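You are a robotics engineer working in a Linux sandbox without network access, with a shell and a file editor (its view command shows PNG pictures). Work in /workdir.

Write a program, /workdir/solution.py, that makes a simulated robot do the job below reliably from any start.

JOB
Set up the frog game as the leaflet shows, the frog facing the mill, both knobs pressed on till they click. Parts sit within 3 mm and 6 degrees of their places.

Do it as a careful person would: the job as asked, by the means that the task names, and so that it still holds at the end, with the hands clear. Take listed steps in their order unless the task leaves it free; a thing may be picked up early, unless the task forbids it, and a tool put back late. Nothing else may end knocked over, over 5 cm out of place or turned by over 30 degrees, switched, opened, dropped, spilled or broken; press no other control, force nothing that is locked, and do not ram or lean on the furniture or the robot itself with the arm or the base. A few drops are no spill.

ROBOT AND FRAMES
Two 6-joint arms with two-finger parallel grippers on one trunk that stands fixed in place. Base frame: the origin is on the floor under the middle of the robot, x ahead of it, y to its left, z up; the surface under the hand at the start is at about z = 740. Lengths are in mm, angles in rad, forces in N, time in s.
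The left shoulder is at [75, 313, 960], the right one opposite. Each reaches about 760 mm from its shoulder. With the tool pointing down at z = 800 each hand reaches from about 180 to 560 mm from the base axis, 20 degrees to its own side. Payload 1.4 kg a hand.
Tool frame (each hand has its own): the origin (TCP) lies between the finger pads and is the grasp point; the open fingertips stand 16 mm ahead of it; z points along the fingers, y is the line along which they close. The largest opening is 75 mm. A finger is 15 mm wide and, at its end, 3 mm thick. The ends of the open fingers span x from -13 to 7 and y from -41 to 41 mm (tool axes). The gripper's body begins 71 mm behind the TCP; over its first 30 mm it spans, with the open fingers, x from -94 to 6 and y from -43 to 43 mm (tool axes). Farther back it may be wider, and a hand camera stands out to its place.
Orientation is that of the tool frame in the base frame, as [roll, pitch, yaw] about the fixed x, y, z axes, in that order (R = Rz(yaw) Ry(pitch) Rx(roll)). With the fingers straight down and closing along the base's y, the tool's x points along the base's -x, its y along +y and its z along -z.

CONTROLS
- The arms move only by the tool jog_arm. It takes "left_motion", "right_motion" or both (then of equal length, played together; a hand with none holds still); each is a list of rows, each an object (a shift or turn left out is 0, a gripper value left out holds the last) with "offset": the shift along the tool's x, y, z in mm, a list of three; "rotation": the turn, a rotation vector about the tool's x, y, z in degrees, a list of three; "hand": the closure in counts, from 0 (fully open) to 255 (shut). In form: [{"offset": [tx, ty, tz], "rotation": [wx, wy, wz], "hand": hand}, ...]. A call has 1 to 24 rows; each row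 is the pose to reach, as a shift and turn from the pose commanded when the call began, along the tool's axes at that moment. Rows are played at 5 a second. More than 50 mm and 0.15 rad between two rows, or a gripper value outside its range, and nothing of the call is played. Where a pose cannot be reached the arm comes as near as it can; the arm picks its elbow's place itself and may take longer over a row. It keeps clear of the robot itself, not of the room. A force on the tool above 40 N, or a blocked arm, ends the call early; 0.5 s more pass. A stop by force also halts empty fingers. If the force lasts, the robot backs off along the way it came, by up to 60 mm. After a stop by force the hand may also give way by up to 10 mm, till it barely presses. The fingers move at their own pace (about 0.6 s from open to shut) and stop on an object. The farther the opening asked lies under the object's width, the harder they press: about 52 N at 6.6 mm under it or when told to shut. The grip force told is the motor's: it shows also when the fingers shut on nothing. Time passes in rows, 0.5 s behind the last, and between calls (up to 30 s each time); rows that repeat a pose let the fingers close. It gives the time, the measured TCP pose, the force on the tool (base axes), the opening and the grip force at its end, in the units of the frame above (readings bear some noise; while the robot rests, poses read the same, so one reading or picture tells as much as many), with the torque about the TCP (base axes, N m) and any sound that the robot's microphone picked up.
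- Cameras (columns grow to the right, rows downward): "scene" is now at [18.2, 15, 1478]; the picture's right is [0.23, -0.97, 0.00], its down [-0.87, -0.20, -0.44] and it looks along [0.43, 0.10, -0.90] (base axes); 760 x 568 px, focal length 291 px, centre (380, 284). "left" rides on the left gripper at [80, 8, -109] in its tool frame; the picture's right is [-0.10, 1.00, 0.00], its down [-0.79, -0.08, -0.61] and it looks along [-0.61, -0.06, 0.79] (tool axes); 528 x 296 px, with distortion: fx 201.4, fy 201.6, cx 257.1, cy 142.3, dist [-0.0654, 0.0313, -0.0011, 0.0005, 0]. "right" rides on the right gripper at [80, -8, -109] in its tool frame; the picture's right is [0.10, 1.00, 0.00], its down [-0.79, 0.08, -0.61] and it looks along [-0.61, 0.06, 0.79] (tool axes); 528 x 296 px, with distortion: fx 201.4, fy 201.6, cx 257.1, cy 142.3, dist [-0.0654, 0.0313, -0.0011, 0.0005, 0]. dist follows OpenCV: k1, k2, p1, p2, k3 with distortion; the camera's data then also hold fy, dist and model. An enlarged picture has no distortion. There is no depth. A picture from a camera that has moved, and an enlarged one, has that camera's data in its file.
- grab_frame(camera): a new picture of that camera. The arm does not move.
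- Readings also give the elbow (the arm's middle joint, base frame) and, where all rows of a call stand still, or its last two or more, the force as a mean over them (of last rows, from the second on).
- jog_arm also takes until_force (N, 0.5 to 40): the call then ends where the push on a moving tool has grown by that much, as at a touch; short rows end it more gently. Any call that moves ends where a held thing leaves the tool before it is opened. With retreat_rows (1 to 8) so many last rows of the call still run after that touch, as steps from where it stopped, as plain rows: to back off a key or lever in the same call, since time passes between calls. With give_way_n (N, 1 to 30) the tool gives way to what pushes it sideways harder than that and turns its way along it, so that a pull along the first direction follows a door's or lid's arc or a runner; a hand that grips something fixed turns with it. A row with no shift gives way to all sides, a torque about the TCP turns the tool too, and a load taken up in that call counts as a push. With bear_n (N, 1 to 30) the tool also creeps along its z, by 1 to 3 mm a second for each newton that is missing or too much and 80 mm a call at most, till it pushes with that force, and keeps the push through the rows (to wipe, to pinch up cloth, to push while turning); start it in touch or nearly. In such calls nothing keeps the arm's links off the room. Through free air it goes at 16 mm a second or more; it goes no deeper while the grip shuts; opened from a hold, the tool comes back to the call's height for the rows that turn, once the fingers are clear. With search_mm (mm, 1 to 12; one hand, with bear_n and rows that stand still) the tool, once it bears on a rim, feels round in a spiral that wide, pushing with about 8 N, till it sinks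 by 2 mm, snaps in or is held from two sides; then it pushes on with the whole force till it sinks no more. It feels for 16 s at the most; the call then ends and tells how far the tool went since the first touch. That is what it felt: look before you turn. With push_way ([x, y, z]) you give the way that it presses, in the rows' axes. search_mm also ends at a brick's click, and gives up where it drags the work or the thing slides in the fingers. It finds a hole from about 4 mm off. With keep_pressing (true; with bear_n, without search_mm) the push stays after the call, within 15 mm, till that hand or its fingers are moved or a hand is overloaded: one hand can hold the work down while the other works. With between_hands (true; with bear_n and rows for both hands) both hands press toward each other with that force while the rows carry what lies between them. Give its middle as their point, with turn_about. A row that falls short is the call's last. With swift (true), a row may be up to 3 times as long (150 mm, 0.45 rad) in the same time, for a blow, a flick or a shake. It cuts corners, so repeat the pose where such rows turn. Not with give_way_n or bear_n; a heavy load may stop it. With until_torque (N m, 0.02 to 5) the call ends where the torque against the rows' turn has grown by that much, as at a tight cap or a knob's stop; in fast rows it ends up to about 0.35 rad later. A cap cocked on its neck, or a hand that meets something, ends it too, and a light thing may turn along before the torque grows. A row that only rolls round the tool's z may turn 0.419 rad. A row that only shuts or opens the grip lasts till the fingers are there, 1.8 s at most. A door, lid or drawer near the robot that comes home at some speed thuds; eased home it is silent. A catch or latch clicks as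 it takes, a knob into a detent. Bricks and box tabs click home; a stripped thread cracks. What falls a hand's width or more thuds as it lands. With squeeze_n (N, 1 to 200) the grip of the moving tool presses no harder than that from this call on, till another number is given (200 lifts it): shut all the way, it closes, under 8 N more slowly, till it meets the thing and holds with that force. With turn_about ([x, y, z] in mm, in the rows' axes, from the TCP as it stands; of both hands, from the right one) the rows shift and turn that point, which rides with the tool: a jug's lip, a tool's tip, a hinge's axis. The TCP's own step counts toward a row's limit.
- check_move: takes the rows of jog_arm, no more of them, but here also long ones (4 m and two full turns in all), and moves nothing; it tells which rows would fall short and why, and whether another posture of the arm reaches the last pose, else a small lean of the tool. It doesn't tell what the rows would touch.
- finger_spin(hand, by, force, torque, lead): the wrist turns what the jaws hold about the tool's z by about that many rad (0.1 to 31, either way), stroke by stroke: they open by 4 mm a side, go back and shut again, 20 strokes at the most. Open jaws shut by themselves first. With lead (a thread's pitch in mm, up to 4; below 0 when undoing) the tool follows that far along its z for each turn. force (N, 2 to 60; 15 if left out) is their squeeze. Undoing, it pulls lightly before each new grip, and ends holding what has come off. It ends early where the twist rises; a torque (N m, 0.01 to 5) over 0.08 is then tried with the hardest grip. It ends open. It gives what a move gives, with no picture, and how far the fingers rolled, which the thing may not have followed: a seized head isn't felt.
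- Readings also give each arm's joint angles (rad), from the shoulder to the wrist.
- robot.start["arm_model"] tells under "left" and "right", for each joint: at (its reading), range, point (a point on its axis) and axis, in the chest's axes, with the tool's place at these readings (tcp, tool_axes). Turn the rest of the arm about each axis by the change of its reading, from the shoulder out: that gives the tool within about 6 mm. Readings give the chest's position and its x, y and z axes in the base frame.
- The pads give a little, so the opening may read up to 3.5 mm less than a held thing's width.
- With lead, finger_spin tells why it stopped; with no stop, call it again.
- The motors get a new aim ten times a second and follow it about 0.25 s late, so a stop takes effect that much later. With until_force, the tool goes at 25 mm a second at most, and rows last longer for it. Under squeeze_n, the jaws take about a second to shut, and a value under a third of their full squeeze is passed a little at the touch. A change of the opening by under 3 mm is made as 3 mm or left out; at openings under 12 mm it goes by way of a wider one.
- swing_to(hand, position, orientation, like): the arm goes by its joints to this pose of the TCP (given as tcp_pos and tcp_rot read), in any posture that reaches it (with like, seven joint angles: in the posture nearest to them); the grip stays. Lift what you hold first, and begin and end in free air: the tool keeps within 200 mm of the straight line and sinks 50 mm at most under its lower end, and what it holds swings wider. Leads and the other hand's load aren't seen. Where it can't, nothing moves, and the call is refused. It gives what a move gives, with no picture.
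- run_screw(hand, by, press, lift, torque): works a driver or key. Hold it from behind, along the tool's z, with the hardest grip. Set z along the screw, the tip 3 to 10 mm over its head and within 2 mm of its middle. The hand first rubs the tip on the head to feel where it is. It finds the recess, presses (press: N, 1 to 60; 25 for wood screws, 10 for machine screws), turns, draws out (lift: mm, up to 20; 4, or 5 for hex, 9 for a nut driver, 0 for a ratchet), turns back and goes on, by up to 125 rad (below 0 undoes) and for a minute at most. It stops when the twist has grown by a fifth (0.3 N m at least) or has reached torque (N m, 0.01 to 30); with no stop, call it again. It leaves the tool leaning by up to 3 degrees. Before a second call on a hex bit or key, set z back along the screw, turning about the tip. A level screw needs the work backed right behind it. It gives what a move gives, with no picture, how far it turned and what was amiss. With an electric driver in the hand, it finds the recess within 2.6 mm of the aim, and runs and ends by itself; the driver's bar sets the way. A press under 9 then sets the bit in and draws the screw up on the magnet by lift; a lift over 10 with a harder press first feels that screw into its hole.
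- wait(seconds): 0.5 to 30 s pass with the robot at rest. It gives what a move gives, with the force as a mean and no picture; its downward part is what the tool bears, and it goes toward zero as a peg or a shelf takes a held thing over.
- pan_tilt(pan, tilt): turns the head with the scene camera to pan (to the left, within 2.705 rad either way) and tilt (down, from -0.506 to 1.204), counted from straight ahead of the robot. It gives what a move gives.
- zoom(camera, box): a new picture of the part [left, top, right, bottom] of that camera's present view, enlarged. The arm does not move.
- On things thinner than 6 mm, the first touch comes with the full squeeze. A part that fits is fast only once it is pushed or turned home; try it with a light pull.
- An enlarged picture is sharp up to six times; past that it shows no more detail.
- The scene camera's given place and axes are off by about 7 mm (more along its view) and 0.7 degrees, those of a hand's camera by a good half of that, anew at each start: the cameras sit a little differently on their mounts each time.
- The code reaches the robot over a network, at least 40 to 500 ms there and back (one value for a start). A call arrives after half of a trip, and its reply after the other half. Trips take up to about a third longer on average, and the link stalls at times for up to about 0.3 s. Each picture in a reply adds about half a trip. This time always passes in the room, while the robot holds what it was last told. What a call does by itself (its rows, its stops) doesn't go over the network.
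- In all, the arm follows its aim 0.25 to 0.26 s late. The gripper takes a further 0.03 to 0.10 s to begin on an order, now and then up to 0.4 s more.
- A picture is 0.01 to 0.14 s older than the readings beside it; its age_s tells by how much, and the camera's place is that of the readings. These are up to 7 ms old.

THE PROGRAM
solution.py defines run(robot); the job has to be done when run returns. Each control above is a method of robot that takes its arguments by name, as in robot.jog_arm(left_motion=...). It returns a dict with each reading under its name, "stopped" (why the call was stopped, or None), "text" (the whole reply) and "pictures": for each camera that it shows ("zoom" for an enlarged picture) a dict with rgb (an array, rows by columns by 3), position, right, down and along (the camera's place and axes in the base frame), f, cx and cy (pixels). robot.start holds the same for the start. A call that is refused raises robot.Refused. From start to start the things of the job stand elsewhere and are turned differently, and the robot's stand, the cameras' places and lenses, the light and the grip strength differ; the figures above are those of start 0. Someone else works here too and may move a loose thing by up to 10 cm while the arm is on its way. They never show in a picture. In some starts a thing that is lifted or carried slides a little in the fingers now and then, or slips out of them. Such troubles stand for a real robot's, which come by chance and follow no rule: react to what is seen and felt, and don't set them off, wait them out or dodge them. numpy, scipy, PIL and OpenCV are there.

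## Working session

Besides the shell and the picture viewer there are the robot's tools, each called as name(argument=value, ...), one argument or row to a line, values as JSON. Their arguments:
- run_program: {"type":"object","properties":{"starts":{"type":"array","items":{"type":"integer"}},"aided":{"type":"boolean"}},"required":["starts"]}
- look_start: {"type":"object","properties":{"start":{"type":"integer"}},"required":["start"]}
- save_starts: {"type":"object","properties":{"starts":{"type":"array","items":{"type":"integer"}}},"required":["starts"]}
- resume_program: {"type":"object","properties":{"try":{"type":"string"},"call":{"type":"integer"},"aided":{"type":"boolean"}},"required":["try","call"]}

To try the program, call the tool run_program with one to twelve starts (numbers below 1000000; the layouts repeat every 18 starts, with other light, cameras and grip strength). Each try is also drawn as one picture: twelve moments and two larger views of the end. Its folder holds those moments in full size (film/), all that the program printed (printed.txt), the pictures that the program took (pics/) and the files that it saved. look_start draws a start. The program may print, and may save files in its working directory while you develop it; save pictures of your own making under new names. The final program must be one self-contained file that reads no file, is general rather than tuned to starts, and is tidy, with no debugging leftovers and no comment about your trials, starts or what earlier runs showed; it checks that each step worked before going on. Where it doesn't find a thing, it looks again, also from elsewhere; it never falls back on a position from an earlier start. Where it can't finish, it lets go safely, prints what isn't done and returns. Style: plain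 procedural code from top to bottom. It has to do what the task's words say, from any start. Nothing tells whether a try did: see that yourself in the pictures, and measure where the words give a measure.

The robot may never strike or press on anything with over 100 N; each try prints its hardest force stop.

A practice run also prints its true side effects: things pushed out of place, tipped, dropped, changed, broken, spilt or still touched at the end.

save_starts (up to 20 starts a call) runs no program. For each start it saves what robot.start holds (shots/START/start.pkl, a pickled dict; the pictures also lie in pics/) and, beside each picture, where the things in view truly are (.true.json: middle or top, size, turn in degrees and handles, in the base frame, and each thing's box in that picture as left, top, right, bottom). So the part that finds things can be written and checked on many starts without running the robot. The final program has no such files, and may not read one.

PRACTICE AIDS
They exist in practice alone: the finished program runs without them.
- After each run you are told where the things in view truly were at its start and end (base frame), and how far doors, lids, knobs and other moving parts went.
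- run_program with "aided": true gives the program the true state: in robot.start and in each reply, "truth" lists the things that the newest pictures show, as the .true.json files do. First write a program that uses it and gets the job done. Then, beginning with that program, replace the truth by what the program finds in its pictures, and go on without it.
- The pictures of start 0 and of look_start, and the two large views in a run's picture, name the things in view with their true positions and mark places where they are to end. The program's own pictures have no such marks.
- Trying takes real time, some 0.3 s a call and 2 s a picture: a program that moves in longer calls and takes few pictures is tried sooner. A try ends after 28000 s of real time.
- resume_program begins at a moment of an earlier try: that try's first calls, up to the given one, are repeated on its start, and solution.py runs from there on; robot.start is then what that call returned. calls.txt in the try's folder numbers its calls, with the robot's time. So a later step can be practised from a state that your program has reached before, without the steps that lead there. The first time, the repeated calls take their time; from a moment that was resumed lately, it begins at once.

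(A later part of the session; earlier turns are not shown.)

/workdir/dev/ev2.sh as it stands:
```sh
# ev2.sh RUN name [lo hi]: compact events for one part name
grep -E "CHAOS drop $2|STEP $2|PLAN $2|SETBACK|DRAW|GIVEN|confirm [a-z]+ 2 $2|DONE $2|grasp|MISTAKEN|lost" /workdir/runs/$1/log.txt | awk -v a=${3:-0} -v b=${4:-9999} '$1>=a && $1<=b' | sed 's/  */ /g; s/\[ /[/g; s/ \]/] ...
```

View /workdir/dev/m.png

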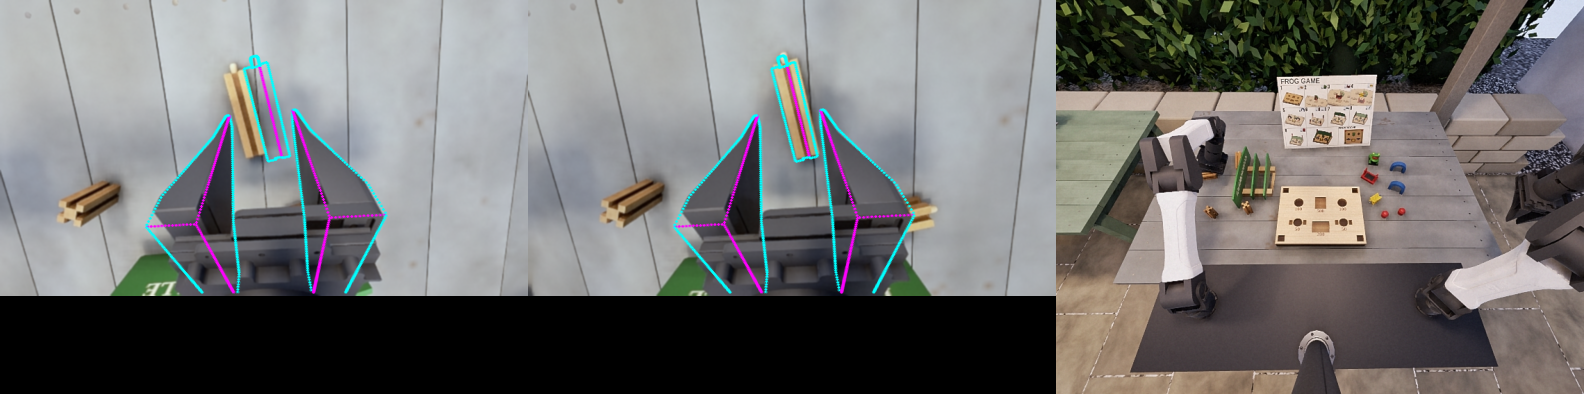

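```bash
cd /workdir; echo 2; sh dev/ev2.sh 021_start2 "(short post|knob)" 250 | awk '!/grasp/' | head -48; echo 11;  sh dev/ev2.sh 021_start11 knob 480 | awk '!/grasp/' | tail -14
```

```text
2
250 PLAN short post left 7.15 True 24.00 [-10.2 0 54.5] [8.3 0 -5.6] (46.00 46.00)
292 DONE short post True True
#1 296 PLAN short post left 2.58 True 24.00 [-1.3 0 54.3] [-1.7 0 -9.8] (36.00 46.00)
308 CHAOS drop short post 9 [500.7 302 955.4]
#2 328 confirm left 2 short post 0.85 [505.7 244.6 752.2] up [10 0.1 -0.1] rivals () [-1 1.2 -0.]
334 DRAW tall post [710.9 350.4 752.4] [-137.6 59.7 0.] [8.4 1 -5.4]
#3 442 SETBACK there is no way to get at the short post 
#4 449 confirm left 2 short post 0.82 [505.9 244 751.7] up [10 -0 -0.1] rivals () [-0.7 0.8 -0.7]
452 SETBACK there is no way to get at the short post 
#5 458 confirm left 2 short post 0.83 [506 244.1 751.1] up [10 -0.1 -0.1] rivals () [-0.6 0.8 -1.1]
461 SETBACK there is no way to get at the short post 
#6 467 confirm left 2 short post 0.82 [506 243.6 752.] up [10 0 -0.1] rivals () [-0.8 0.2 -0.4]
470 SETBACK there is no way to get at the short post 
#7 476 confirm left 2 short post 0.83 [506 244 751.3] up [10 0 -0.] rivals () [-0.7 0.7 -0.8]
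479 SETBACK there is no way to get at the short post 
#8 481 GIVEN UP short post
#1 484 PLAN knob right 4.85 True 27 [-9.1 0 24.5] [6.9 0 -7.2] (49 49)
496 CHAOS drop knob 4 [453.7 -212.6 890.]
#2 506 PLAN knob right 6.52 True 27 [-9.1 0 24.5] [6.9 0 -7.2] (49 49)
548 DONE knob True True
#1 552 PLAN knob right 1.65 True 27 [-3.5 0 28.6] [1.4 0 -9.9] (49 49)
565 CHAOS drop knob 7 [501.1 -290.6 868.]
#2 898 SETBACK no knob is to be seen 
#3 900 SETBACK no knob is to be seen 
#4 902 SETBACK no knob is to be seen 
#5 904 SETBACK no knob is to be seen 
#6 906 SETBACK no knob is to be seen 
#7 908 SETBACK no knob is to be seen 
#8 910 GIVEN UP knob
11
541 PLAN knob right 11.27 True 27 [3.4 0 34.7] [-4.7 0 -8.8] (49 49)
552 SETBACK the fingers did not get the knob as planned 
#4 562 DRAW knob [780.2 -471.4 750.9] [-109.8 102.2 0.] [8.2 -1.9 -5.4]
577 lost bridge 0.21 1.00
#5 586 confirm right 2 knob 0.83 [758 -437.9 767.8] up [3.7 -0.1 -9.3] rivals () [-2.6 -3.3 0.4]
589 DRAW knob [757.7 -438.2 767.7] [-107.8 22.1 0.] [7.7 -1.6 -6.2]
592 SETBACK the knob is no longer where it was seen 
#6 602 confirm right 2 knob 0.90 [757.2 -438.3 768.] up [2.9 1.2 -9.5]  [-2.4 -3.4 0.2]
605 DRAW knob [757.4 -438.2 768.] [-107.8 22 0.] [7.7 -1.6 -6.2]
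608 SETBACK the knob is no longer where it was seen 
#7 618 confirm right 2 knob 0.86 [757.4 -437.9 768.2] up [3.1 -1.5 -9.4] rivals () [-2.9 -3 0.6]
621 DRAW knob [757 -437.9 768.2] [-149.7 -9 0.] [7.7 -1.6 -6.2]
624 SETBACK the knob is no longer where it was seen 
#8 629 GIVEN UP knob
```

```bash
cd /workdir; wc -l src/*.py; wc -c solution.py; ls dev; cat dev/build.sh
```

```text
   174 src/a_geo.py
   171 src/b_parts.py
   242 src/c_vis.py
   137 src/d_kin.py
   146 src/e_arm.py
   456 src/f_see.py
   420 src/g_plan.py
   137 src/h_board.py
   425 src/i_handle.py
   135 src/y_dev.py
   108 src/z_run.py
  2551 total
132241 solution.py
b0.py
build.sh
buildc.sh
c1.py
c2.py
c3.py
c4.py
c5.py
c6.py
cal.pkl
cal1.py
chaos.py
drops.py
drops2.py
e1.py
e2.py
e3.py
e4.py
ed.py
errs.pkl
ev.sh
ev2.sh
f2.py
f3.py
f4.py
f5.py
g0.py
g1.py
g2.py
g3.py
g4.py
g5.py
ga.py
ga2.py
gb.py
gc.py
gd.py
ge.py
gf.py
j0.py
j1.py
k0.py
k1.py
keep_solution.py
kin.py
kn.py
l0.py
lg.sh
lib.py
looks.py
m.png
mont.py
mv0.py
o1.txt
o2.txt
old_kin.py
p0.py
p1.py
p2.py
p3.py
p4.py
p5.py
p6.py
pd.py
q0.py
r1.py
r2.py
r3.py
r4.py
rp.py
sf.py
slips.py
st.sh
sum.py
t0.py
v0.py
v1.py
zc.py
zp.py
cd /workdir; cat src/[a-z]_*.py > solution.py; python -c "import ast;ast.parse(open('solution.py').read())"; wc -l solution.py
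```

```bash
cd /workdir; cat src/e_arm.py
```

```text
# ---------------------------------------------------------------- moving the arms

STIFFNESS = np.array([280.0, 290.0, 180.0, 11.5, 9.5, 11.0])  # of the joints, N m / rad
PLAY = 0.0025  # the first joint's link trails its motor by this much, either way
WORLD = {"heard": ""}
ARMS = {hand: {"errors": ERROR_MEAN, "doubt": np.diag(ERROR_SIZE ** 2), "sightings": [], "sag": np.zeros(6), "pan": 0.0, "lead": 0.0,
               "part": None, "leaving": None, "watching": False} for hand in SIDES}


class Setback(Exception):
    """A step did not work; the text says why."""


def note_joints(hand, read):
    """Notes the joints' angles at a pose as the motors tell it, allowing for the first joint's play."""
    arm = ARMS[hand]
    arm["read"], arm["joints"] = read, joints_for(hand, read)[0]
    arm["pan"] = arm["joints"][0] = np.clip(arm["pan"], arm["joints"][0] - PLAY, arm["joints"][0] + PLAY)


def take_readings(reply):
    for hand, arm in ARMS.items():
        if hand + "_tcp_pos" in reply:
            note_joints(hand, pose(reply[hand + "_tcp_pos"], Rotation.from_euler("xyz", reply[hand + "_tcp_rot"]).as_matrix()))
            arm["opening"], arm["force"] = reply[hand + "_grip_width"], np.array(reply[hand + "_wrist_force"])
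            if arm["part"]:
                arm["part"]["pose"] = tool_at(hand) @ arm["hold"]
    return reply


def tool_at(hand, joints=None):
    """The tool's true pose at these joint readings, or at the present ones."""
    joints = ARMS[hand]["joints"] if joints is None else joints
    return erring_tool(hand, joints, ARMS[hand]["errors"], gravity_torques(hand, joints))


def reach(hand, tool):
    """Joint readings that put the tool roughly at this true pose, and their slack."""
    return joints_for(hand, ARMS[hand]["from foot"] @ tool, ARMS[hand]["errors"][:6])


def joints_at(hand, tool):
    """Joint readings that put the tool at this true pose."""
    rough = joints = reach(hand, tool)[0]
    for _ in range(2):
        joints = rough - np.r_[0, ARMS[hand]["errors"][6:10] * gravity_torques(hand, joints), 0]
    return joints


def pushing(hand, tool, force=(0, 0, 0), point=None):
    """The joint aims with which the tool rests at a true pose while it pushes with a force at a point (or the TCP)."""
    joints, force = joints_at(hand, tool), np.asarray(force, float)
    wrench = np.r_[force, np.cross(np.zeros(3) if point is None else point - tool[:3, 3], force)]
    return joints + ARMS[hand]["sag"] + joint_rates(hand, joints).T @ wrench / 1000 / STIFFNESS


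def hold_still(hand):
    """Names the arm's aim outright, since rows only count from the last aim."""
    arm = ARMS[hand]
    arm.update({"aim": arm["joints"], "motor aim": arm["read"], "lead": joints_for(hand, arm["read"])[0][0] - arm["pan"]})
    try:
        take_readings(WORLD["robot"].swing_to(hand=hand, position=arm["read"][:3, 3].tolist(),
                                              orientation=Rotation.from_matrix(arm["read"][:3, :3]).as_euler("xyz").tolist()))
    except WORLD["robot"].Refused as refusal:
        log("REFUSED", refusal)
        pass


def paced(hand, way, step):
    """Joint aims along a way from the arm's present aim, so close that the tool moves a step at most between two."""
    corners = np.array([ARMS[hand]["aim"]] + list(way))
    fine = np.vstack([corners[:1]] + [np.linspace(a, b, 2 + int(np.abs(b - a).max() / 0.05))[1:] for a, b in zip(corners, corners[1:])])
    tools = [arm_chain(hand, joints)[1] for joints in fine]
    twists = np.array([twist_between(a, b) for a, b in zip(tools, tools[1:])])
    lengths = np.maximum(np.linalg.norm(twists[:, :3], axis=1) / step, np.linalg.norm(twists[:, 3:], axis=1) / min(0.125, step / 220))
    marks = np.r_[0, np.cumsum(lengths + 1e-6)]
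    stops = np.linspace(0, marks[-1], int(np.ceil(marks[-1])) + 1)[1:]
    return list(np.column_stack([np.interp(stops, marks, column) for column in fine.T]))


def rows_for(hand, aims, opening):
    """The rows of one call for these joint aims; the first joint's motor leads by the play."""
    arm, rows = ARMS[hand], []
    from_start = inverse(arm["motor aim"])
    for aim in aims:
        arm["lead"] = np.clip(arm["lead"] + 6 * (aim[0] - arm["aim"][0]), -PLAY, PLAY)
        arm["aim"], arm["motor aim"] = aim, arm_chain(hand, aim + arm["lead"] * np.eye(6)[0])[1]
        arm["pan"] = np.clip(arm["pan"], aim[0] - 3 * PLAY, aim[0] + 3 * PLAY)
        step = from_start @ arm["motor aim"]
        rows.append({"offset": step[:3, 3].tolist(), "rotation": np.degrees(turn_vector(step)).tolist()})
        if opening is not None:
            rows[-1]["hand"] = int(np.clip((WIDEST - opening) / 0.294, 0, 255))
    return rows


def play(aims, opening=None):
    """Plays lists of joint aims, one for each hand named, as rows; a stop is a setback."""
    count = max(len(rows) for rows in aims.values())
    for first in range(0, count, 24):
        motions = {hand + "_motion": rows_for(hand, (rows + rows[-1:] * count)[first:min(count, first + 24)], opening)
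                   for hand, rows in aims.items()}
        try:
            reply = take_readings(WORLD["robot"].jog_arm(**motions))
        except WORLD["robot"].Refused as refusal:
            reply = {"stopped": refusal, "text": ""}
        WORLD["heard"] += str(reply.get("heard") or "")
        if reply.get("heard"): log("HEARD", reply["heard"])
        for hand in aims:
            if reply["stopped"] or hand + " hand out of reach" in reply["text"]:
                hold_still(hand)
        if reply["stopped"]:
            raise Setback("the arm stopped: %s" % reply["stopped"])
        if "out of reach" in reply["text"] and first + 24 < count:
            raise Setback("the arm fell short")


def straight(hand, tools, start=None):
    """The joint aims that take the tool in straight lines through these true poses."""
    way = []
    for a, b in zip([tool_at(hand) if start is None else start] + tools, tools):
        twist = twist_between(a, b)
        count = 1 + int(max(np.linalg.norm(twist[:3]) / 12, np.linalg.norm(twist[3:]) / 0.1))
        way += [pushing(hand, motion(twist * k / count, a[:3, 3]) @ a) for k in range(1, count + 1)]
    return way


def move(hand, tools, step=14.0, opening=None):
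    play({hand: paced(hand, straight(hand, tools), step)}, opening)


def settle(hand, tool, within=1.2, points=((0, 0, 0), (0, 0, -60)), tries=4):
    """Makes up for the arm's sag till these points of the tool rest that near to where a true pose has them."""
    arm, wanted = ARMS[hand], joints_at(hand, tool)
    for k in range(tries + 1):
        miss = np.linalg.norm(apply(tool_at(hand), points) - apply(tool, points), axis=1).max()
        if miss < within or k == tries:
            log("  settled", k, miss)
            return
        aim = arm["aim"] + (0.9 if miss > 3 else 0.6) * (wanted - arm["joints"])
        arm["sag"] = np.clip(aim - wanted, -0.08, 0.08)
        play({hand: paced(hand, [wanted + arm["sag"]], 8)})


def set_fingers(hand, opening):
    play({hand: [ARMS[hand]["aim"]] * 2}, opening)
```

```bash
cd /workdir; cat src/g_plan.py
```

```text
# ---------------------------------------------------------------- planning

DICE = np.random.default_rng(0)
UNSEEN = (solid([box((200, 900), (-600, 600), (TABLE, TABLE + 115))], 60), np.eye(4))
# How far a way rises after its start and before its goal, and how far it is drawn in there.
DETOURS = [(0, 0, 0), (50, 0, 0), (0, 50, 0), (50, 50, 0), (110, 0, 0), (0, 110, 0), (110, 110, 0), (60, 60, 90), (180, 180, 0),
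           (130, 130, 160), (260, 260, 60)]


def obstacles(but=None):
    bodies = [(part["kind"]["hull"], part["pose"]) for part in known_parts(but)] + furniture() + [ROBOT_PLATE]
    if "board" in WORLD:
        unseen = {part["name"] for part in missing_parts()} - {but and but["name"]}
        bodies += [(KINDS[name]["hull"], WORLD["board"] @ place) for name, place in open_places() if name in unseen]
    if "leaflet" in WORLD:
        bodies.append((WORLD["leaflet"], np.eye(4)))
    return bodies if "board" in WORLD else bodies + [UNSEEN]


def clearance(points, bodies, enough=25.0, floor=TABLE):
    """About how far the points stay from the bodies and the table; more than enough is not told."""
    low, high = points.min(axis=0), points.max(axis=0)
    least = min(enough, low[2] - floor)
    for shape, frame in bodies:
        middle, half = apply(frame, shape["middle"]), np.abs(frame[:3, :3]) @ shape["half"] + max(least, 0)
        if (middle - half < high).all() and (middle + half > low).all():
            near = points[(np.abs(points - middle) < half).all(axis=1)]
            if len(near):
                least = min(least, -depth_in(shape, apply(inverse(frame), near)).max())
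    return least


def raised(hand, joints, rise, inward):
    """The joint readings with the tool this much higher and, if it is far out, drawn in."""
    tool = arm_chain(hand, joints)[1]
    out = (tool[:3, 3] - shoulder(hand)) * (1, 1, 0)
    joints = joints_for(hand, shifted(tool, rise * Z - np.clip(np.linalg.norm(out) - 400, 0, inward) * unit(out)))[0]
    return np.clip(joints, JOINT_LOW + [0.05, 0.05, 0.55, 0.05, 0.05, 0.05], JOINT_HIGH - 0.05)


def route(hand, goal, opening):
    """Joint readings along a free way to the goal, for the arm and what it holds; None if there is no such way."""
    arm, other = ARMS[hand], ARMS[OTHER[hand]]
    points = hand_points(hand, opening)
    if arm["part"]:
        points = np.vstack([points, apply(arm["hold"], arm["part"]["kind"]["points"])])
    bodies = obstacles(arm["part"]) + arm_bodies(OTHER[hand], other["joints"], other["opening"])
    beside = spine(OTHER[hand], other["joints"])

    def room_at(joints):
        tool = tool_at(hand, joints)
        return tool[:3, 3], min(clearance(apply(tool, points), bodies), elbow_room(spine(hand, joints), beside))

    start, best = arm["joints"], (-0.7, None)
    ends = [room_at(start), room_at(goal)]
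    for up, down, inward in DETOURS if ends[1][1] > -1 else []:
        way = [raised(hand, start, up, inward)] * (up > 0) + [raised(hand, goal, down, inward)] * (down > 0) + [goal]
        worst = 0.0
        for a, b in zip([start] + way, way):
            for joints in np.linspace(a, b, 2 + int(np.abs(b - a) @ [30, 25, 20, 12, 10, 7]))[1:]:
                if worst > best[0]:
                    position, room = room_at(joints)
                    wanted = min(25, *(there + 0.15 * np.linalg.norm(position - end) - 2 for end, there in ends))
                    worst = min(worst, (room - wanted) / max(wanted, 1.5))
        best = max(best, (worst, way), key=lambda option: option[0])
        if worst == 0:
            break
    return best[1]


def travel(hand, tool, opening=None):
    arm = ARMS[hand]
    if opening is not None and abs(opening - arm["opening"]) > 3:
        set_fingers(hand, opening)
    way = route(hand, joints_at(hand, tool), arm["opening"])
    if not way and ARMS[OTHER[hand]]["watching"] and not arm["watching"]:
        park(OTHER[hand])
        way = route(hand, joints_at(hand, tool), arm["opening"])
    if not way:
        raise Setback("the %s arm has no free way" % hand)
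    arm.update(sag=np.zeros(6), watching=False)
    play({hand: paced(hand, way, 30 if arm["part"] else 40)})
    miss = np.linalg.norm(tool_at(hand)[:3, 3] - tool[:3, 3])
    if miss > 9: log("travel miss", hand, tool_at(hand)[:3, 3] - tool[:3, 3], tool[:3, 3])
    if miss > 25:
        hold_still(hand)
        raise Setback("the %s arm fell short" % hand)


def park(hand):
    tool = upright_tool((250, 520 * SIDES[hand], 985), 0.3 * SIDES[hand], 0.1)
    if np.linalg.norm(tool_at(hand)[:3, 3] - tool[:3, 3]) > 40:
        travel(hand, tool)


def insight(view, part, frame, others):
    """How closely a camera would fix the part's pose: the inverse of its twist's covariance."""
    others = [body for body in others if body[0] is not HAND_CAMERAS.get(view["camera"])]
    points, normals, _ = seen_edges(view, bodies_of(part, frame), 0, others, 120)
    rates = np.einsum("pk,pkj->pj", normals, pixel_rates(view, points, frame[:3, 3]))
    return rates.T @ rates / 4


def view_from(hand, tool):
    return dict(ARMS[hand]["mount"], pose=tool @ ARMS[hand]["mount"]["pose"], camera=hand)


def lookouts(hand, spot):
    """The tool poses within the arm's reach from which its camera looks at a spot past the fingers."""
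    tools = []
    for bearing, slope, aside in box(*map(np.radians, (np.arange(0, 360, 20), (15, 28, 42), (-25, 0, 25)))):
        tool = upright_tool(spot, bearing + aside, 1.19 - slope)
        sight = rot_z(bearing) @ rot_y(slope) @ X
        tools += [shifted(tool, -distance * sight - tool[:3, :3] @ LENS) for distance in (240, 320, 420)]
    tools = np.array(tools)
    return tools[(reach(hand, tools)[1] > 15) & (tools[:, 0, 3] > 190)]


def watch(hand, part, scenes, postures=()):
    """Sends the hand to where its camera adds most to what is seen of the part.

    Each scene is a pose of the part, the view that there already is of it, and the other arm's joint readings then.
    The hand keeps clear of the other arm as it is now, in these scenes, and in the further postures.
    """
    other, things, hull = OTHER[hand], obstacles(part), part["kind"]["hull"]
    postures = [ARMS[other]["joints"], *postures, *(joints for _, _, joints in scenes)]
    beside = np.vstack([spine(other, joints) for joints in postures])
    keep_off = [body for joints in postures for body in arm_bodies(other, joints, WIDEST)]
    keep_off += [(hull, part["pose"])] + [(hull, frame) for frame, _, _ in scenes]
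    hiding = [things + arm_bodies(other, joints, ARMS[other]["opening"]) for _, _, joints in scenes]
    known = [np.linalg.inv(spread_of(3, 3) ** 2) + insight(view, part, frame, bodies) for (frame, view, _), bodies in zip(scenes, hiding)]
    scale = np.r_[np.ones(3), 0.5 * hull["radius"] ** 2 * np.array([1, 1, len(part["kind"]["twins"]) < 24])]
    options = []
    for tool in lookouts(hand, apply(scenes[0][0], hull["middle"])):
        joints = reach(hand, tool)[0]
        points, own = apply(tool, hand_points(hand, WIDEST)), arm_bodies(hand, joints, WIDEST)
        links = np.vstack([apply(frame, outer_points(shape)) for shape, frame in own[-2:]])
        room = min(clearance(points, things, 30) + 20, clearance(points, keep_off, 70), clearance(links, keep_off, 40) + 30,
                   elbow_room(spine(hand, joints), beside) + 5)
        if room > 42:
            doubts = [np.linalg.inv(before + insight(view_from(hand, tool), part, frame, bodies + own))
                      for before, (frame, _, _), bodies in zip(known, scenes, hiding)]
            options.append((np.mean([np.sqrt(np.diag(doubt) @ scale) for doubt in doubts]) - room / 200, tool))
    for cost, tool in sorted(options, key=lambda option: option[0])[:4]:
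        if route(hand, joints_at(hand, tool), WIDEST):
            log("watch", hand, len(options), cost, tool[:3, 3] - scenes[0][0][:3, 3], tool[:3, 2] * 10)
            travel(hand, tool, WIDEST)
            ARMS[hand]["watching"] = sight_board(hand)
            if ARMS[hand]["watching"]:
                return


def inspect(part):
    """Makes out how a part lies with a hand's camera as well as the scene camera."""
    hand = "left" if part["pose"][1, 3] > 0 else "right"
    watch(hand, part, [(part["pose"], WORLD["overview"], ARMS[OTHER[hand]]["joints"])])
    views = watchers_views(corners_of(part), 30) + [scene_view(corners_of(part), 30)]
    frame, share = fit_part(part, part["pose"], views, [spread_of(2, 1.5), spread_of(6, 6)])
    part["pose"] = None
    if not (note_best(recognise(views, [part], [(share + 0.06, share, frame, part)]), views) and look_closer(part)):
        part.update(pose=None, place=None)
    park(hand)


def search():
    """Looks for missing parts from elsewhere: with the hands' cameras, above all where the scene camera cannot see."""
    things = obstacles()
    spots = np.array([spot + (level_under(spot) + 12) * Z for spot in box(np.arange(170, 800, 25), np.arange(-640, 641, 25), [0])])
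    worth = np.where(hidden(spots, WORLD["overview"]["pose"][:3, 3], things), 1.0, 0.04)

    def in_sight(hand, tool):
        view = view_from(hand, tool)
        seen = in_picture(view, spots, 25) & (np.linalg.norm(spots - view["pose"][:3, 3], axis=1) < 480)
        seen[seen] = ~hidden(spots[seen], view["pose"][:3, 3], things + fingers_at(tool, WIDEST) + [(HAND_BODY, tool)])
        return seen

    for hand, side in 2 * list(SIDES.items()):
        for _ in range(2):
            if missing_parts():
                tools = [upright_tool((x, side * y, z), yaw, lean) for x, y, z, yaw, lean
                         in DICE.uniform((240, 0, 900, -2.5, -0.4), (700, 560, 990, 2.5, 0.8), (400, 5))]
                tools = [tool for tool in tools if reach(hand, tool)[1] > 20 and clearance(apply(tool, hand_points(hand, WIDEST)), things, 30) > 29]
                tool = max(tools, key=lambda tool: worth @ in_sight(hand, tool))
                worth[in_sight(hand, tool)] *= 0.1
                travel(hand, tool, WIDEST)
                sight_board(hand)
                find_parts(hand_view(hand))
        park(hand)


@functools.cache
def holds_of(name):
    """All ways to hold a part of this name: the tool's poses in its frame, the widths, and how much each is disliked."""
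    kind = KINDS[name]
    holds = [(pose(point, rotation_onto(Y, line)) @ upright_tool(ORIGIN, flip, lean) @ pose(-PAD - shallow * Z), width, dislike + shallow / 6)
             for point, line, width, dislike in kind["grips"] for flip in (0, np.pi) for shallow in (0, 7)
             for lean in np.radians(np.arange(-178, 180, 6))]
    holds = [hold for hold in holds if any(clearance(apply(hold[0], hand_points("left", min(WIDEST, hold[1] + margin))),
                                                     [(kind["hull"], np.eye(4))], 4, -999) >= 1 for margin in (22, 12))]
    tools, widths, dislikes = map(np.array, zip(*holds))
    return {"tools": tools, "widths": widths, "dislikes": dislikes}


def station(part, holds, poses, rise, slack_needed, skews=(0,), room=2.5):
    """A choice of poses at which the part may be taken or left, with a cost for each hand, hold and pose from reach alone.

    With skews (degrees) the fingers may also come askew and turn the part as they shut.
    """
    options = [(motion((0, 0, 0, 0, 0, np.radians(skew)), apply(frame, part["kind"]["hull"]["middle"])) @ frame @ twin, frame, abs(skew))
               for frame in poses for skew in skews for twin in part["kind"]["twins"]]
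    frames, poses, askew = map(np.array, zip(*options))
    tools = frames[None] @ holds["tools"][:, None]
    lowest = np.array([[7, 0, 16, 1], [-3.5, 0, 16, 1], [105, 0, -119, 1], [90, 0, -104, 1], [-96, 0, -68, 1]])
    able = (tools[..., 2, 2] < -0.1) & (np.abs(tools[..., 2, 1]) < (0.95 if "panel" in part["name"] else 0.6))
    able &= (tools[..., 2, :] @ lowest.T).min(axis=-1) > TABLE + room - 1
    lean = np.arcsin(np.clip(-tools[able][:, 2, 0], -1, 1))
    askew = askew[np.nonzero(able)[1]]
    costs = np.full((2,) + able.shape, np.inf)
    for side, hand in enumerate(SIDES):
        joints, slack = reach(hand, tools[able])
        slack = np.minimum(slack, reach(hand, pose(rise * Z) @ tools[able])[1])
        cost = (np.maximum(45 - slack, 0) / 24) ** 2 + ((lean - 0.2) / 0.6) ** 2 + (joints[:, 4] / 1.2) ** 2 + (joints[:, 5] / 2.5) ** 2
        costs[side][able] = np.where(slack > slack_needed, cost + askew / 6 + (askew / 14) ** 2, np.inf)
    return {"part": part, "holds": holds, "poses": poses, "frames": frames, "costs": costs, "least": costs.min(axis=2),
            "bodies": obstacles(part), "exits": {}, "room": room}


def way_out(hand, place, hold, option):
    """The best way for the open hand to and from a hold at one of a station's poses: (cost, opening, that way's shift)."""
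    tool, width = place["frames"][option] @ place["holds"]["tools"][hold], place["holds"]["widths"][hold]
    own = [(place["part"]["kind"]["hull"], place["poses"][option])]
    best = (np.inf, None, None)
    for margin, dislike in ((22, 0.0), (12, 0.8)):
        opening = min(WIDEST, width + margin)
        points = apply(tool, hand_points(hand, opening))
        at_hold = clearance(points, place["bodies"], 12)
        if at_hold < place["room"] or clearance(points, own, 4, 0) < 1:
            continue
        for upward, length in ((0.4, 75), (0.0, 75), (1.0, 60), (0.2, 40)):
            way, room = length * unit(upward * Z - (1 - upward) * tool[:3, 2]), at_hold
            if dislike + 15 / length + ((12 - room) / 4) ** 2 >= best[0] or reach(hand, shifted(tool, way))[1] < 4:
                continue
            for share in (0.15, 0.35, 0.6, 1):
                if room >= place["room"]:
                    room = min(room, clearance(points + share * way, place["bodies"], 12))
                    room *= clearance(points + share * way, own, 4, 0) >= 1
            if room >= place["room"]:
                best = min(best, (dislike + 15 / length + ((12 - room) / 4) ** 2, opening, way), key=lambda option: option[0])
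    return best


def checked(place, side, hold):
    """Whether the cost of the cheapest pose for this hand and hold already counts the room; if not, it does from now on."""
    option = place["costs"][side, hold].argmin()
    if (side, hold, option) in place["exits"]:
        return True
    found = place["exits"][side, hold, option] = way_out(list(SIDES)[side], place, hold, option)
    place["costs"][side, hold, option] += found[0]
    place["least"][side, hold] = place["costs"][side, hold].min()
    return False


def cheapest(places):
    """The cost, hand and hold that serve all these stations best, as far as is known."""
    totals = sum(place["least"] for place in places) + places[0]["holds"]["dislikes"]
    side, hold = np.unravel_index(totals.argmin(), totals.shape)
    return totals[side, hold], side, hold


def best_move(places, limit=np.inf):
    """The cheapest hand and hold with room at all these stations, or None if that would cost more than the limit."""
    while True:
        cost, side, hold = cheapest(places)
        if not cost < limit:
            return None
        if all(checked(place, side, hold) for place in places):
            break
    holds, ends = places[0]["holds"], []
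    for place in places:
        option = place["costs"][side, hold].argmin()
        _, opening, way = place["exits"][side, hold, option]
        ends.append({"frame": place["frames"][option], "opening": opening, "exit": way})
    return {"cost": cost, "hand": list(SIDES)[side], "hold": holds["tools"][hold], "width": holds["widths"][hold], "ends": ends}


def free_spots(part, avoid=()):
    """A few spots on the table, apart from each other, with the most room for the part and a hand."""
    bodies = obstacles(part) + list(avoid)
    ring = lathe([(part["kind"]["hull"]["half"][:2].max(), z) for z in (5, 25)] + [(1, 15)], sides=10)
    options = []
    for spot in box(np.arange(260, 621, 30), np.arange(-510, 511, 30), [TABLE]):
        distance = min(np.linalg.norm((spot - shoulder(hand))[:2]) for hand in SIDES)
        room = clearance(ring + spot, bodies, 70, 0)
        if room > 18:
            options.append((room - abs(distance - 380) / 4 - np.linalg.norm(spot - part["pose"][:3, 3]) / 12, spot))
    spots = []
    for _, spot in sorted(options, key=lambda option: -option[0]):
        if len(spots) < 5 and all(np.linalg.norm(spot - other) > 100 for other in spots):
            spots.append(spot)
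    return spots


def table_poses(kind, spots, rests):
    return [shifted(stance, spot) for spot in spots for stance in stances_of(kind, rests)]


def rack_poses(part):
    """A panel's poses in the rack's free slots."""
    slots = [WORLD["rack"] @ pose((0, y, SLOT_FLOOR)) for y in SLOTS if "rack" in WORLD]
    return [slot @ pose(rotation=rot_z(angle + (part["name"] == "back panel") * np.pi / 2)) for slot in slots for angle in (0, np.pi)
            if all(np.linalg.norm((other["pose"] - slot)[:3, 3]) > 30 for other in known_parts(part))]


def tipped_rests(kind):
    """The part upright, and tipped only so far that it falls back upright when let go."""
    sizes = np.ptp(kind["hull"]["corners"], axis=0)
    tips = [turn(way * axis * min(0.5, 0.4 * np.arctan(width / sizes[2]))) for axis, width in ((X, sizes[1]), (Y, sizes[0])) for way in (1, -1)]
    return kind["rests"][:1] + [grounded(kind, pose(rotation=tip)) for tip in tips]


def pick_station(part, holds):
    """The station at which a part is taken; holds like those that have let it down before cost more."""
    round_or_flat = part["name"] == "knob" or "panel" in part["name"]
    poses = [part["pose"]] + [part["pose"] @ HALF_TURN] * bool(part["name"] == "back panel" and part["pose"][2, 2] < 0.98)
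    place = station(part, holds, poses, 30, 5, (0,) if round_or_flat else np.arange(-25, 26, 5))
    for hand, hold in part["tried"]:
        alike = np.einsum("hij,tij->ht", holds["tools"][:, :3, :3], (part["kind"]["twins"] @ hold)[:, :3, :3]).max(axis=1) > 2.85
        for key in ("costs", "least"):
            place[key][list(SIDES).index(hand), alike] += 1.5
    return place


def by_way_of(start, poses, end, limit=np.inf):
    """The first of the cheapest two moves from one station to another with a stop at one of these poses; None if none is under the limit."""
    stops, best = [station(start["part"], start["holds"], [frame], 30, 15) for frame in poses], None
    for bound, stop in sorted(((cheapest([start, s])[0] + cheapest([s, end])[0], s) for s in stops), key=lambda option: option[0]):
        first = best_move([start, stop], limit - cheapest([stop, end])[0]) if bound < limit else None
        second = first and best_move([stop, end], limit - first["cost"])
        if second:
            best, limit = first, first["cost"] + second["cost"]
    return best


def plan_move(part, target, rise):
    """The part's next move: to its target, or, where no good hold serves both ends, to a free spot on the table."""
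    kind, holds = part["kind"], holds_of(part["name"])
    start, end = pick_station(part, holds), station(part, holds, [target], rise, 14)
    direct, step = best_move([start, end]), None
    limit = direct["cost"] - 4 if direct else np.inf
    if "panel" in part["name"]:
        step = part["pose"][2, 2] < 0.98 and by_way_of(start, rack_poses(part), end, limit)
    elif limit > 2:
        spots = free_spots(part)
        step = by_way_of(start, table_poses(kind, spots, kind["rests"][:1]), end, limit)
        if not step and not direct and spots:
            upright = station(part, holds, table_poses(kind, spots[:2], tipped_rests(kind)), 30, 15)
            step = best_move([start, upright]) or by_way_of(start, table_poses(kind, spots[:2], kind["rests"][1:]), upright)
            step = step or part["put off"] and plan_aside(part)
    return dict(step, final=False) if step else direct and dict(direct, final=True)


def plan_aside(part, avoid=()):
    """A move of the part, lying as it does, to a free spot on the table, clear of the bodies to avoid."""
    holds, poses = holds_of(part["name"]), table_poses(part["kind"], free_spots(part, avoid), [grounded(part["kind"], part["pose"])])
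    plan = poses and best_move([pick_station(part, holds), station(part, holds, poses, 30, 15)])
    return plan and dict(plan, final=False)


def touches_on(part, hand, bodies):
    """Tool poses, the most upright first, in which the shut fingers' tips rest on the part's top with room for the hand."""
    skin = part["kind"]["shapes"][0]["skin"]
    tops = apply(part["pose"], skin[:, :3])[skin[:, 3:] @ part["pose"][2, :3] > 0.7]
    tops = tops[tops[:, 2] > tops[:, 2].max() - 4]
    tops = [tops[np.linalg.norm(tops - top, axis=1) < 14].mean(axis=0) for top in tops[::1 + len(tops) // 12]]
    middle, fingers, options = np.mean(tops, axis=0), hand_points(hand, 0), []
    bearing = np.arctan2(*(middle - shoulder(hand))[1::-1])
    for aside, lean, roll in box(np.linspace(-1, 1, 9), np.linspace(0.2, 1.3, 12), np.linspace(-1.6, 1.6, 5)):
        tool = upright_tool(ORIGIN, bearing + aside, lean) @ pose(rotation=rot_z(roll))
        tips = apply(tool, box((-3.5, 7), (-2.6, 2.6), [16]))
        tools = np.array([shifted(tool, top - tips[tips[:, 2] < tips[:, 2].min() + 0.5].mean(axis=0)) for top in tops])
        able = np.minimum(reach(hand, tools)[1], reach(hand, pose(40 * Z) @ tools)[1]) > 4
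        options += [(4 * lean + abs(roll) + 2 * abs(aside) + np.linalg.norm(tool[:3, 3] - middle) / 15, tool) for tool in tools[able]]
    tools = (tool for _, tool in sorted(options, key=lambda option: option[0]))
    return list(itertools.islice((tool for tool in tools if clearance(apply(tool, fingers), bodies, 6) > 4), 60))


def plan_draw(part):
    """How the shut fingers can press on a part and draw it to where it can be taken, or at least nearer; None if they cannot."""
    points, middle = apply(part["pose"], part["kind"]["points"]), apply(part["pose"], part["kind"]["hull"]["middle"])
    hand, bodies, ways, plans = "left" if middle[1] > 0 else "right", obstacles(part), [], []
    out, fingers, touches = (middle - shoulder(hand)) * (1, 1, 0), hand_points(hand, 0), touches_on(part, hand, bodies)
    for angle, length, _ in box(np.radians(np.arange(0, 360, 15)), (40, 70, 110, 150), [0]):
        way = length * rot_z(angle) @ unit(out)
        rooms = [clearance(points + share * way, bodies, 50, 0) for share in np.linspace(0, 1, 7)]
        if min(rooms[1:]) > min(8, rooms[0]) and 230 < (middle + way)[0] and abs((middle + way)[1]) < 580:
            ways.append((abs(np.linalg.norm(out + way) - 380) / 3 - rooms[-1] + length / 12 + DICE.uniform(0, 8), way))
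    for _, way in sorted(ways, key=lambda option: option[0]):
        for touch in touches:
            tools = np.array([shifted(touch, shift) for shift in (way, way + 40 * Z, way / 3, 2 * way / 3, 40 * Z)])
            if reach(hand, tools)[1].min() > 4 and all(clearance(apply(tool, fingers), bodies, 6) > 3 for tool in tools):
                plans.append({"hand": hand, "hold": inverse(part["pose"]) @ shifted(touch, 4 * Z), "way": way,
                              "ends": [{"frame": part["pose"], "opening": 0, "exit": 36 * Z}]})
                if best_move([station(part, holds_of(part["name"]), [shifted(part["pose"], way)], 30, 20)]):
                    return plans[-1]
                break
    return plans[0] if plans else None


def landing(hand, poses, rise, twins=True):
    """The best way to leave the held part at one of these poses, as it now sits in the hand; None if there is none."""
    arm = ARMS[hand]
    holds = {"tools": inverse(arm["hold"])[None], "widths": [arm["width"]], "dislikes": np.zeros(1)}
    place = station(arm["part"], holds, poses, rise, 4, room=0.2)
    place["costs"][list(SIDES).index(OTHER[hand])] = np.inf
    if not twins:
        place["costs"][..., 1:] = np.inf
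    place["least"] = place["costs"].min(axis=2)
    best = best_move([place])
    return best and best["ends"][0]
```

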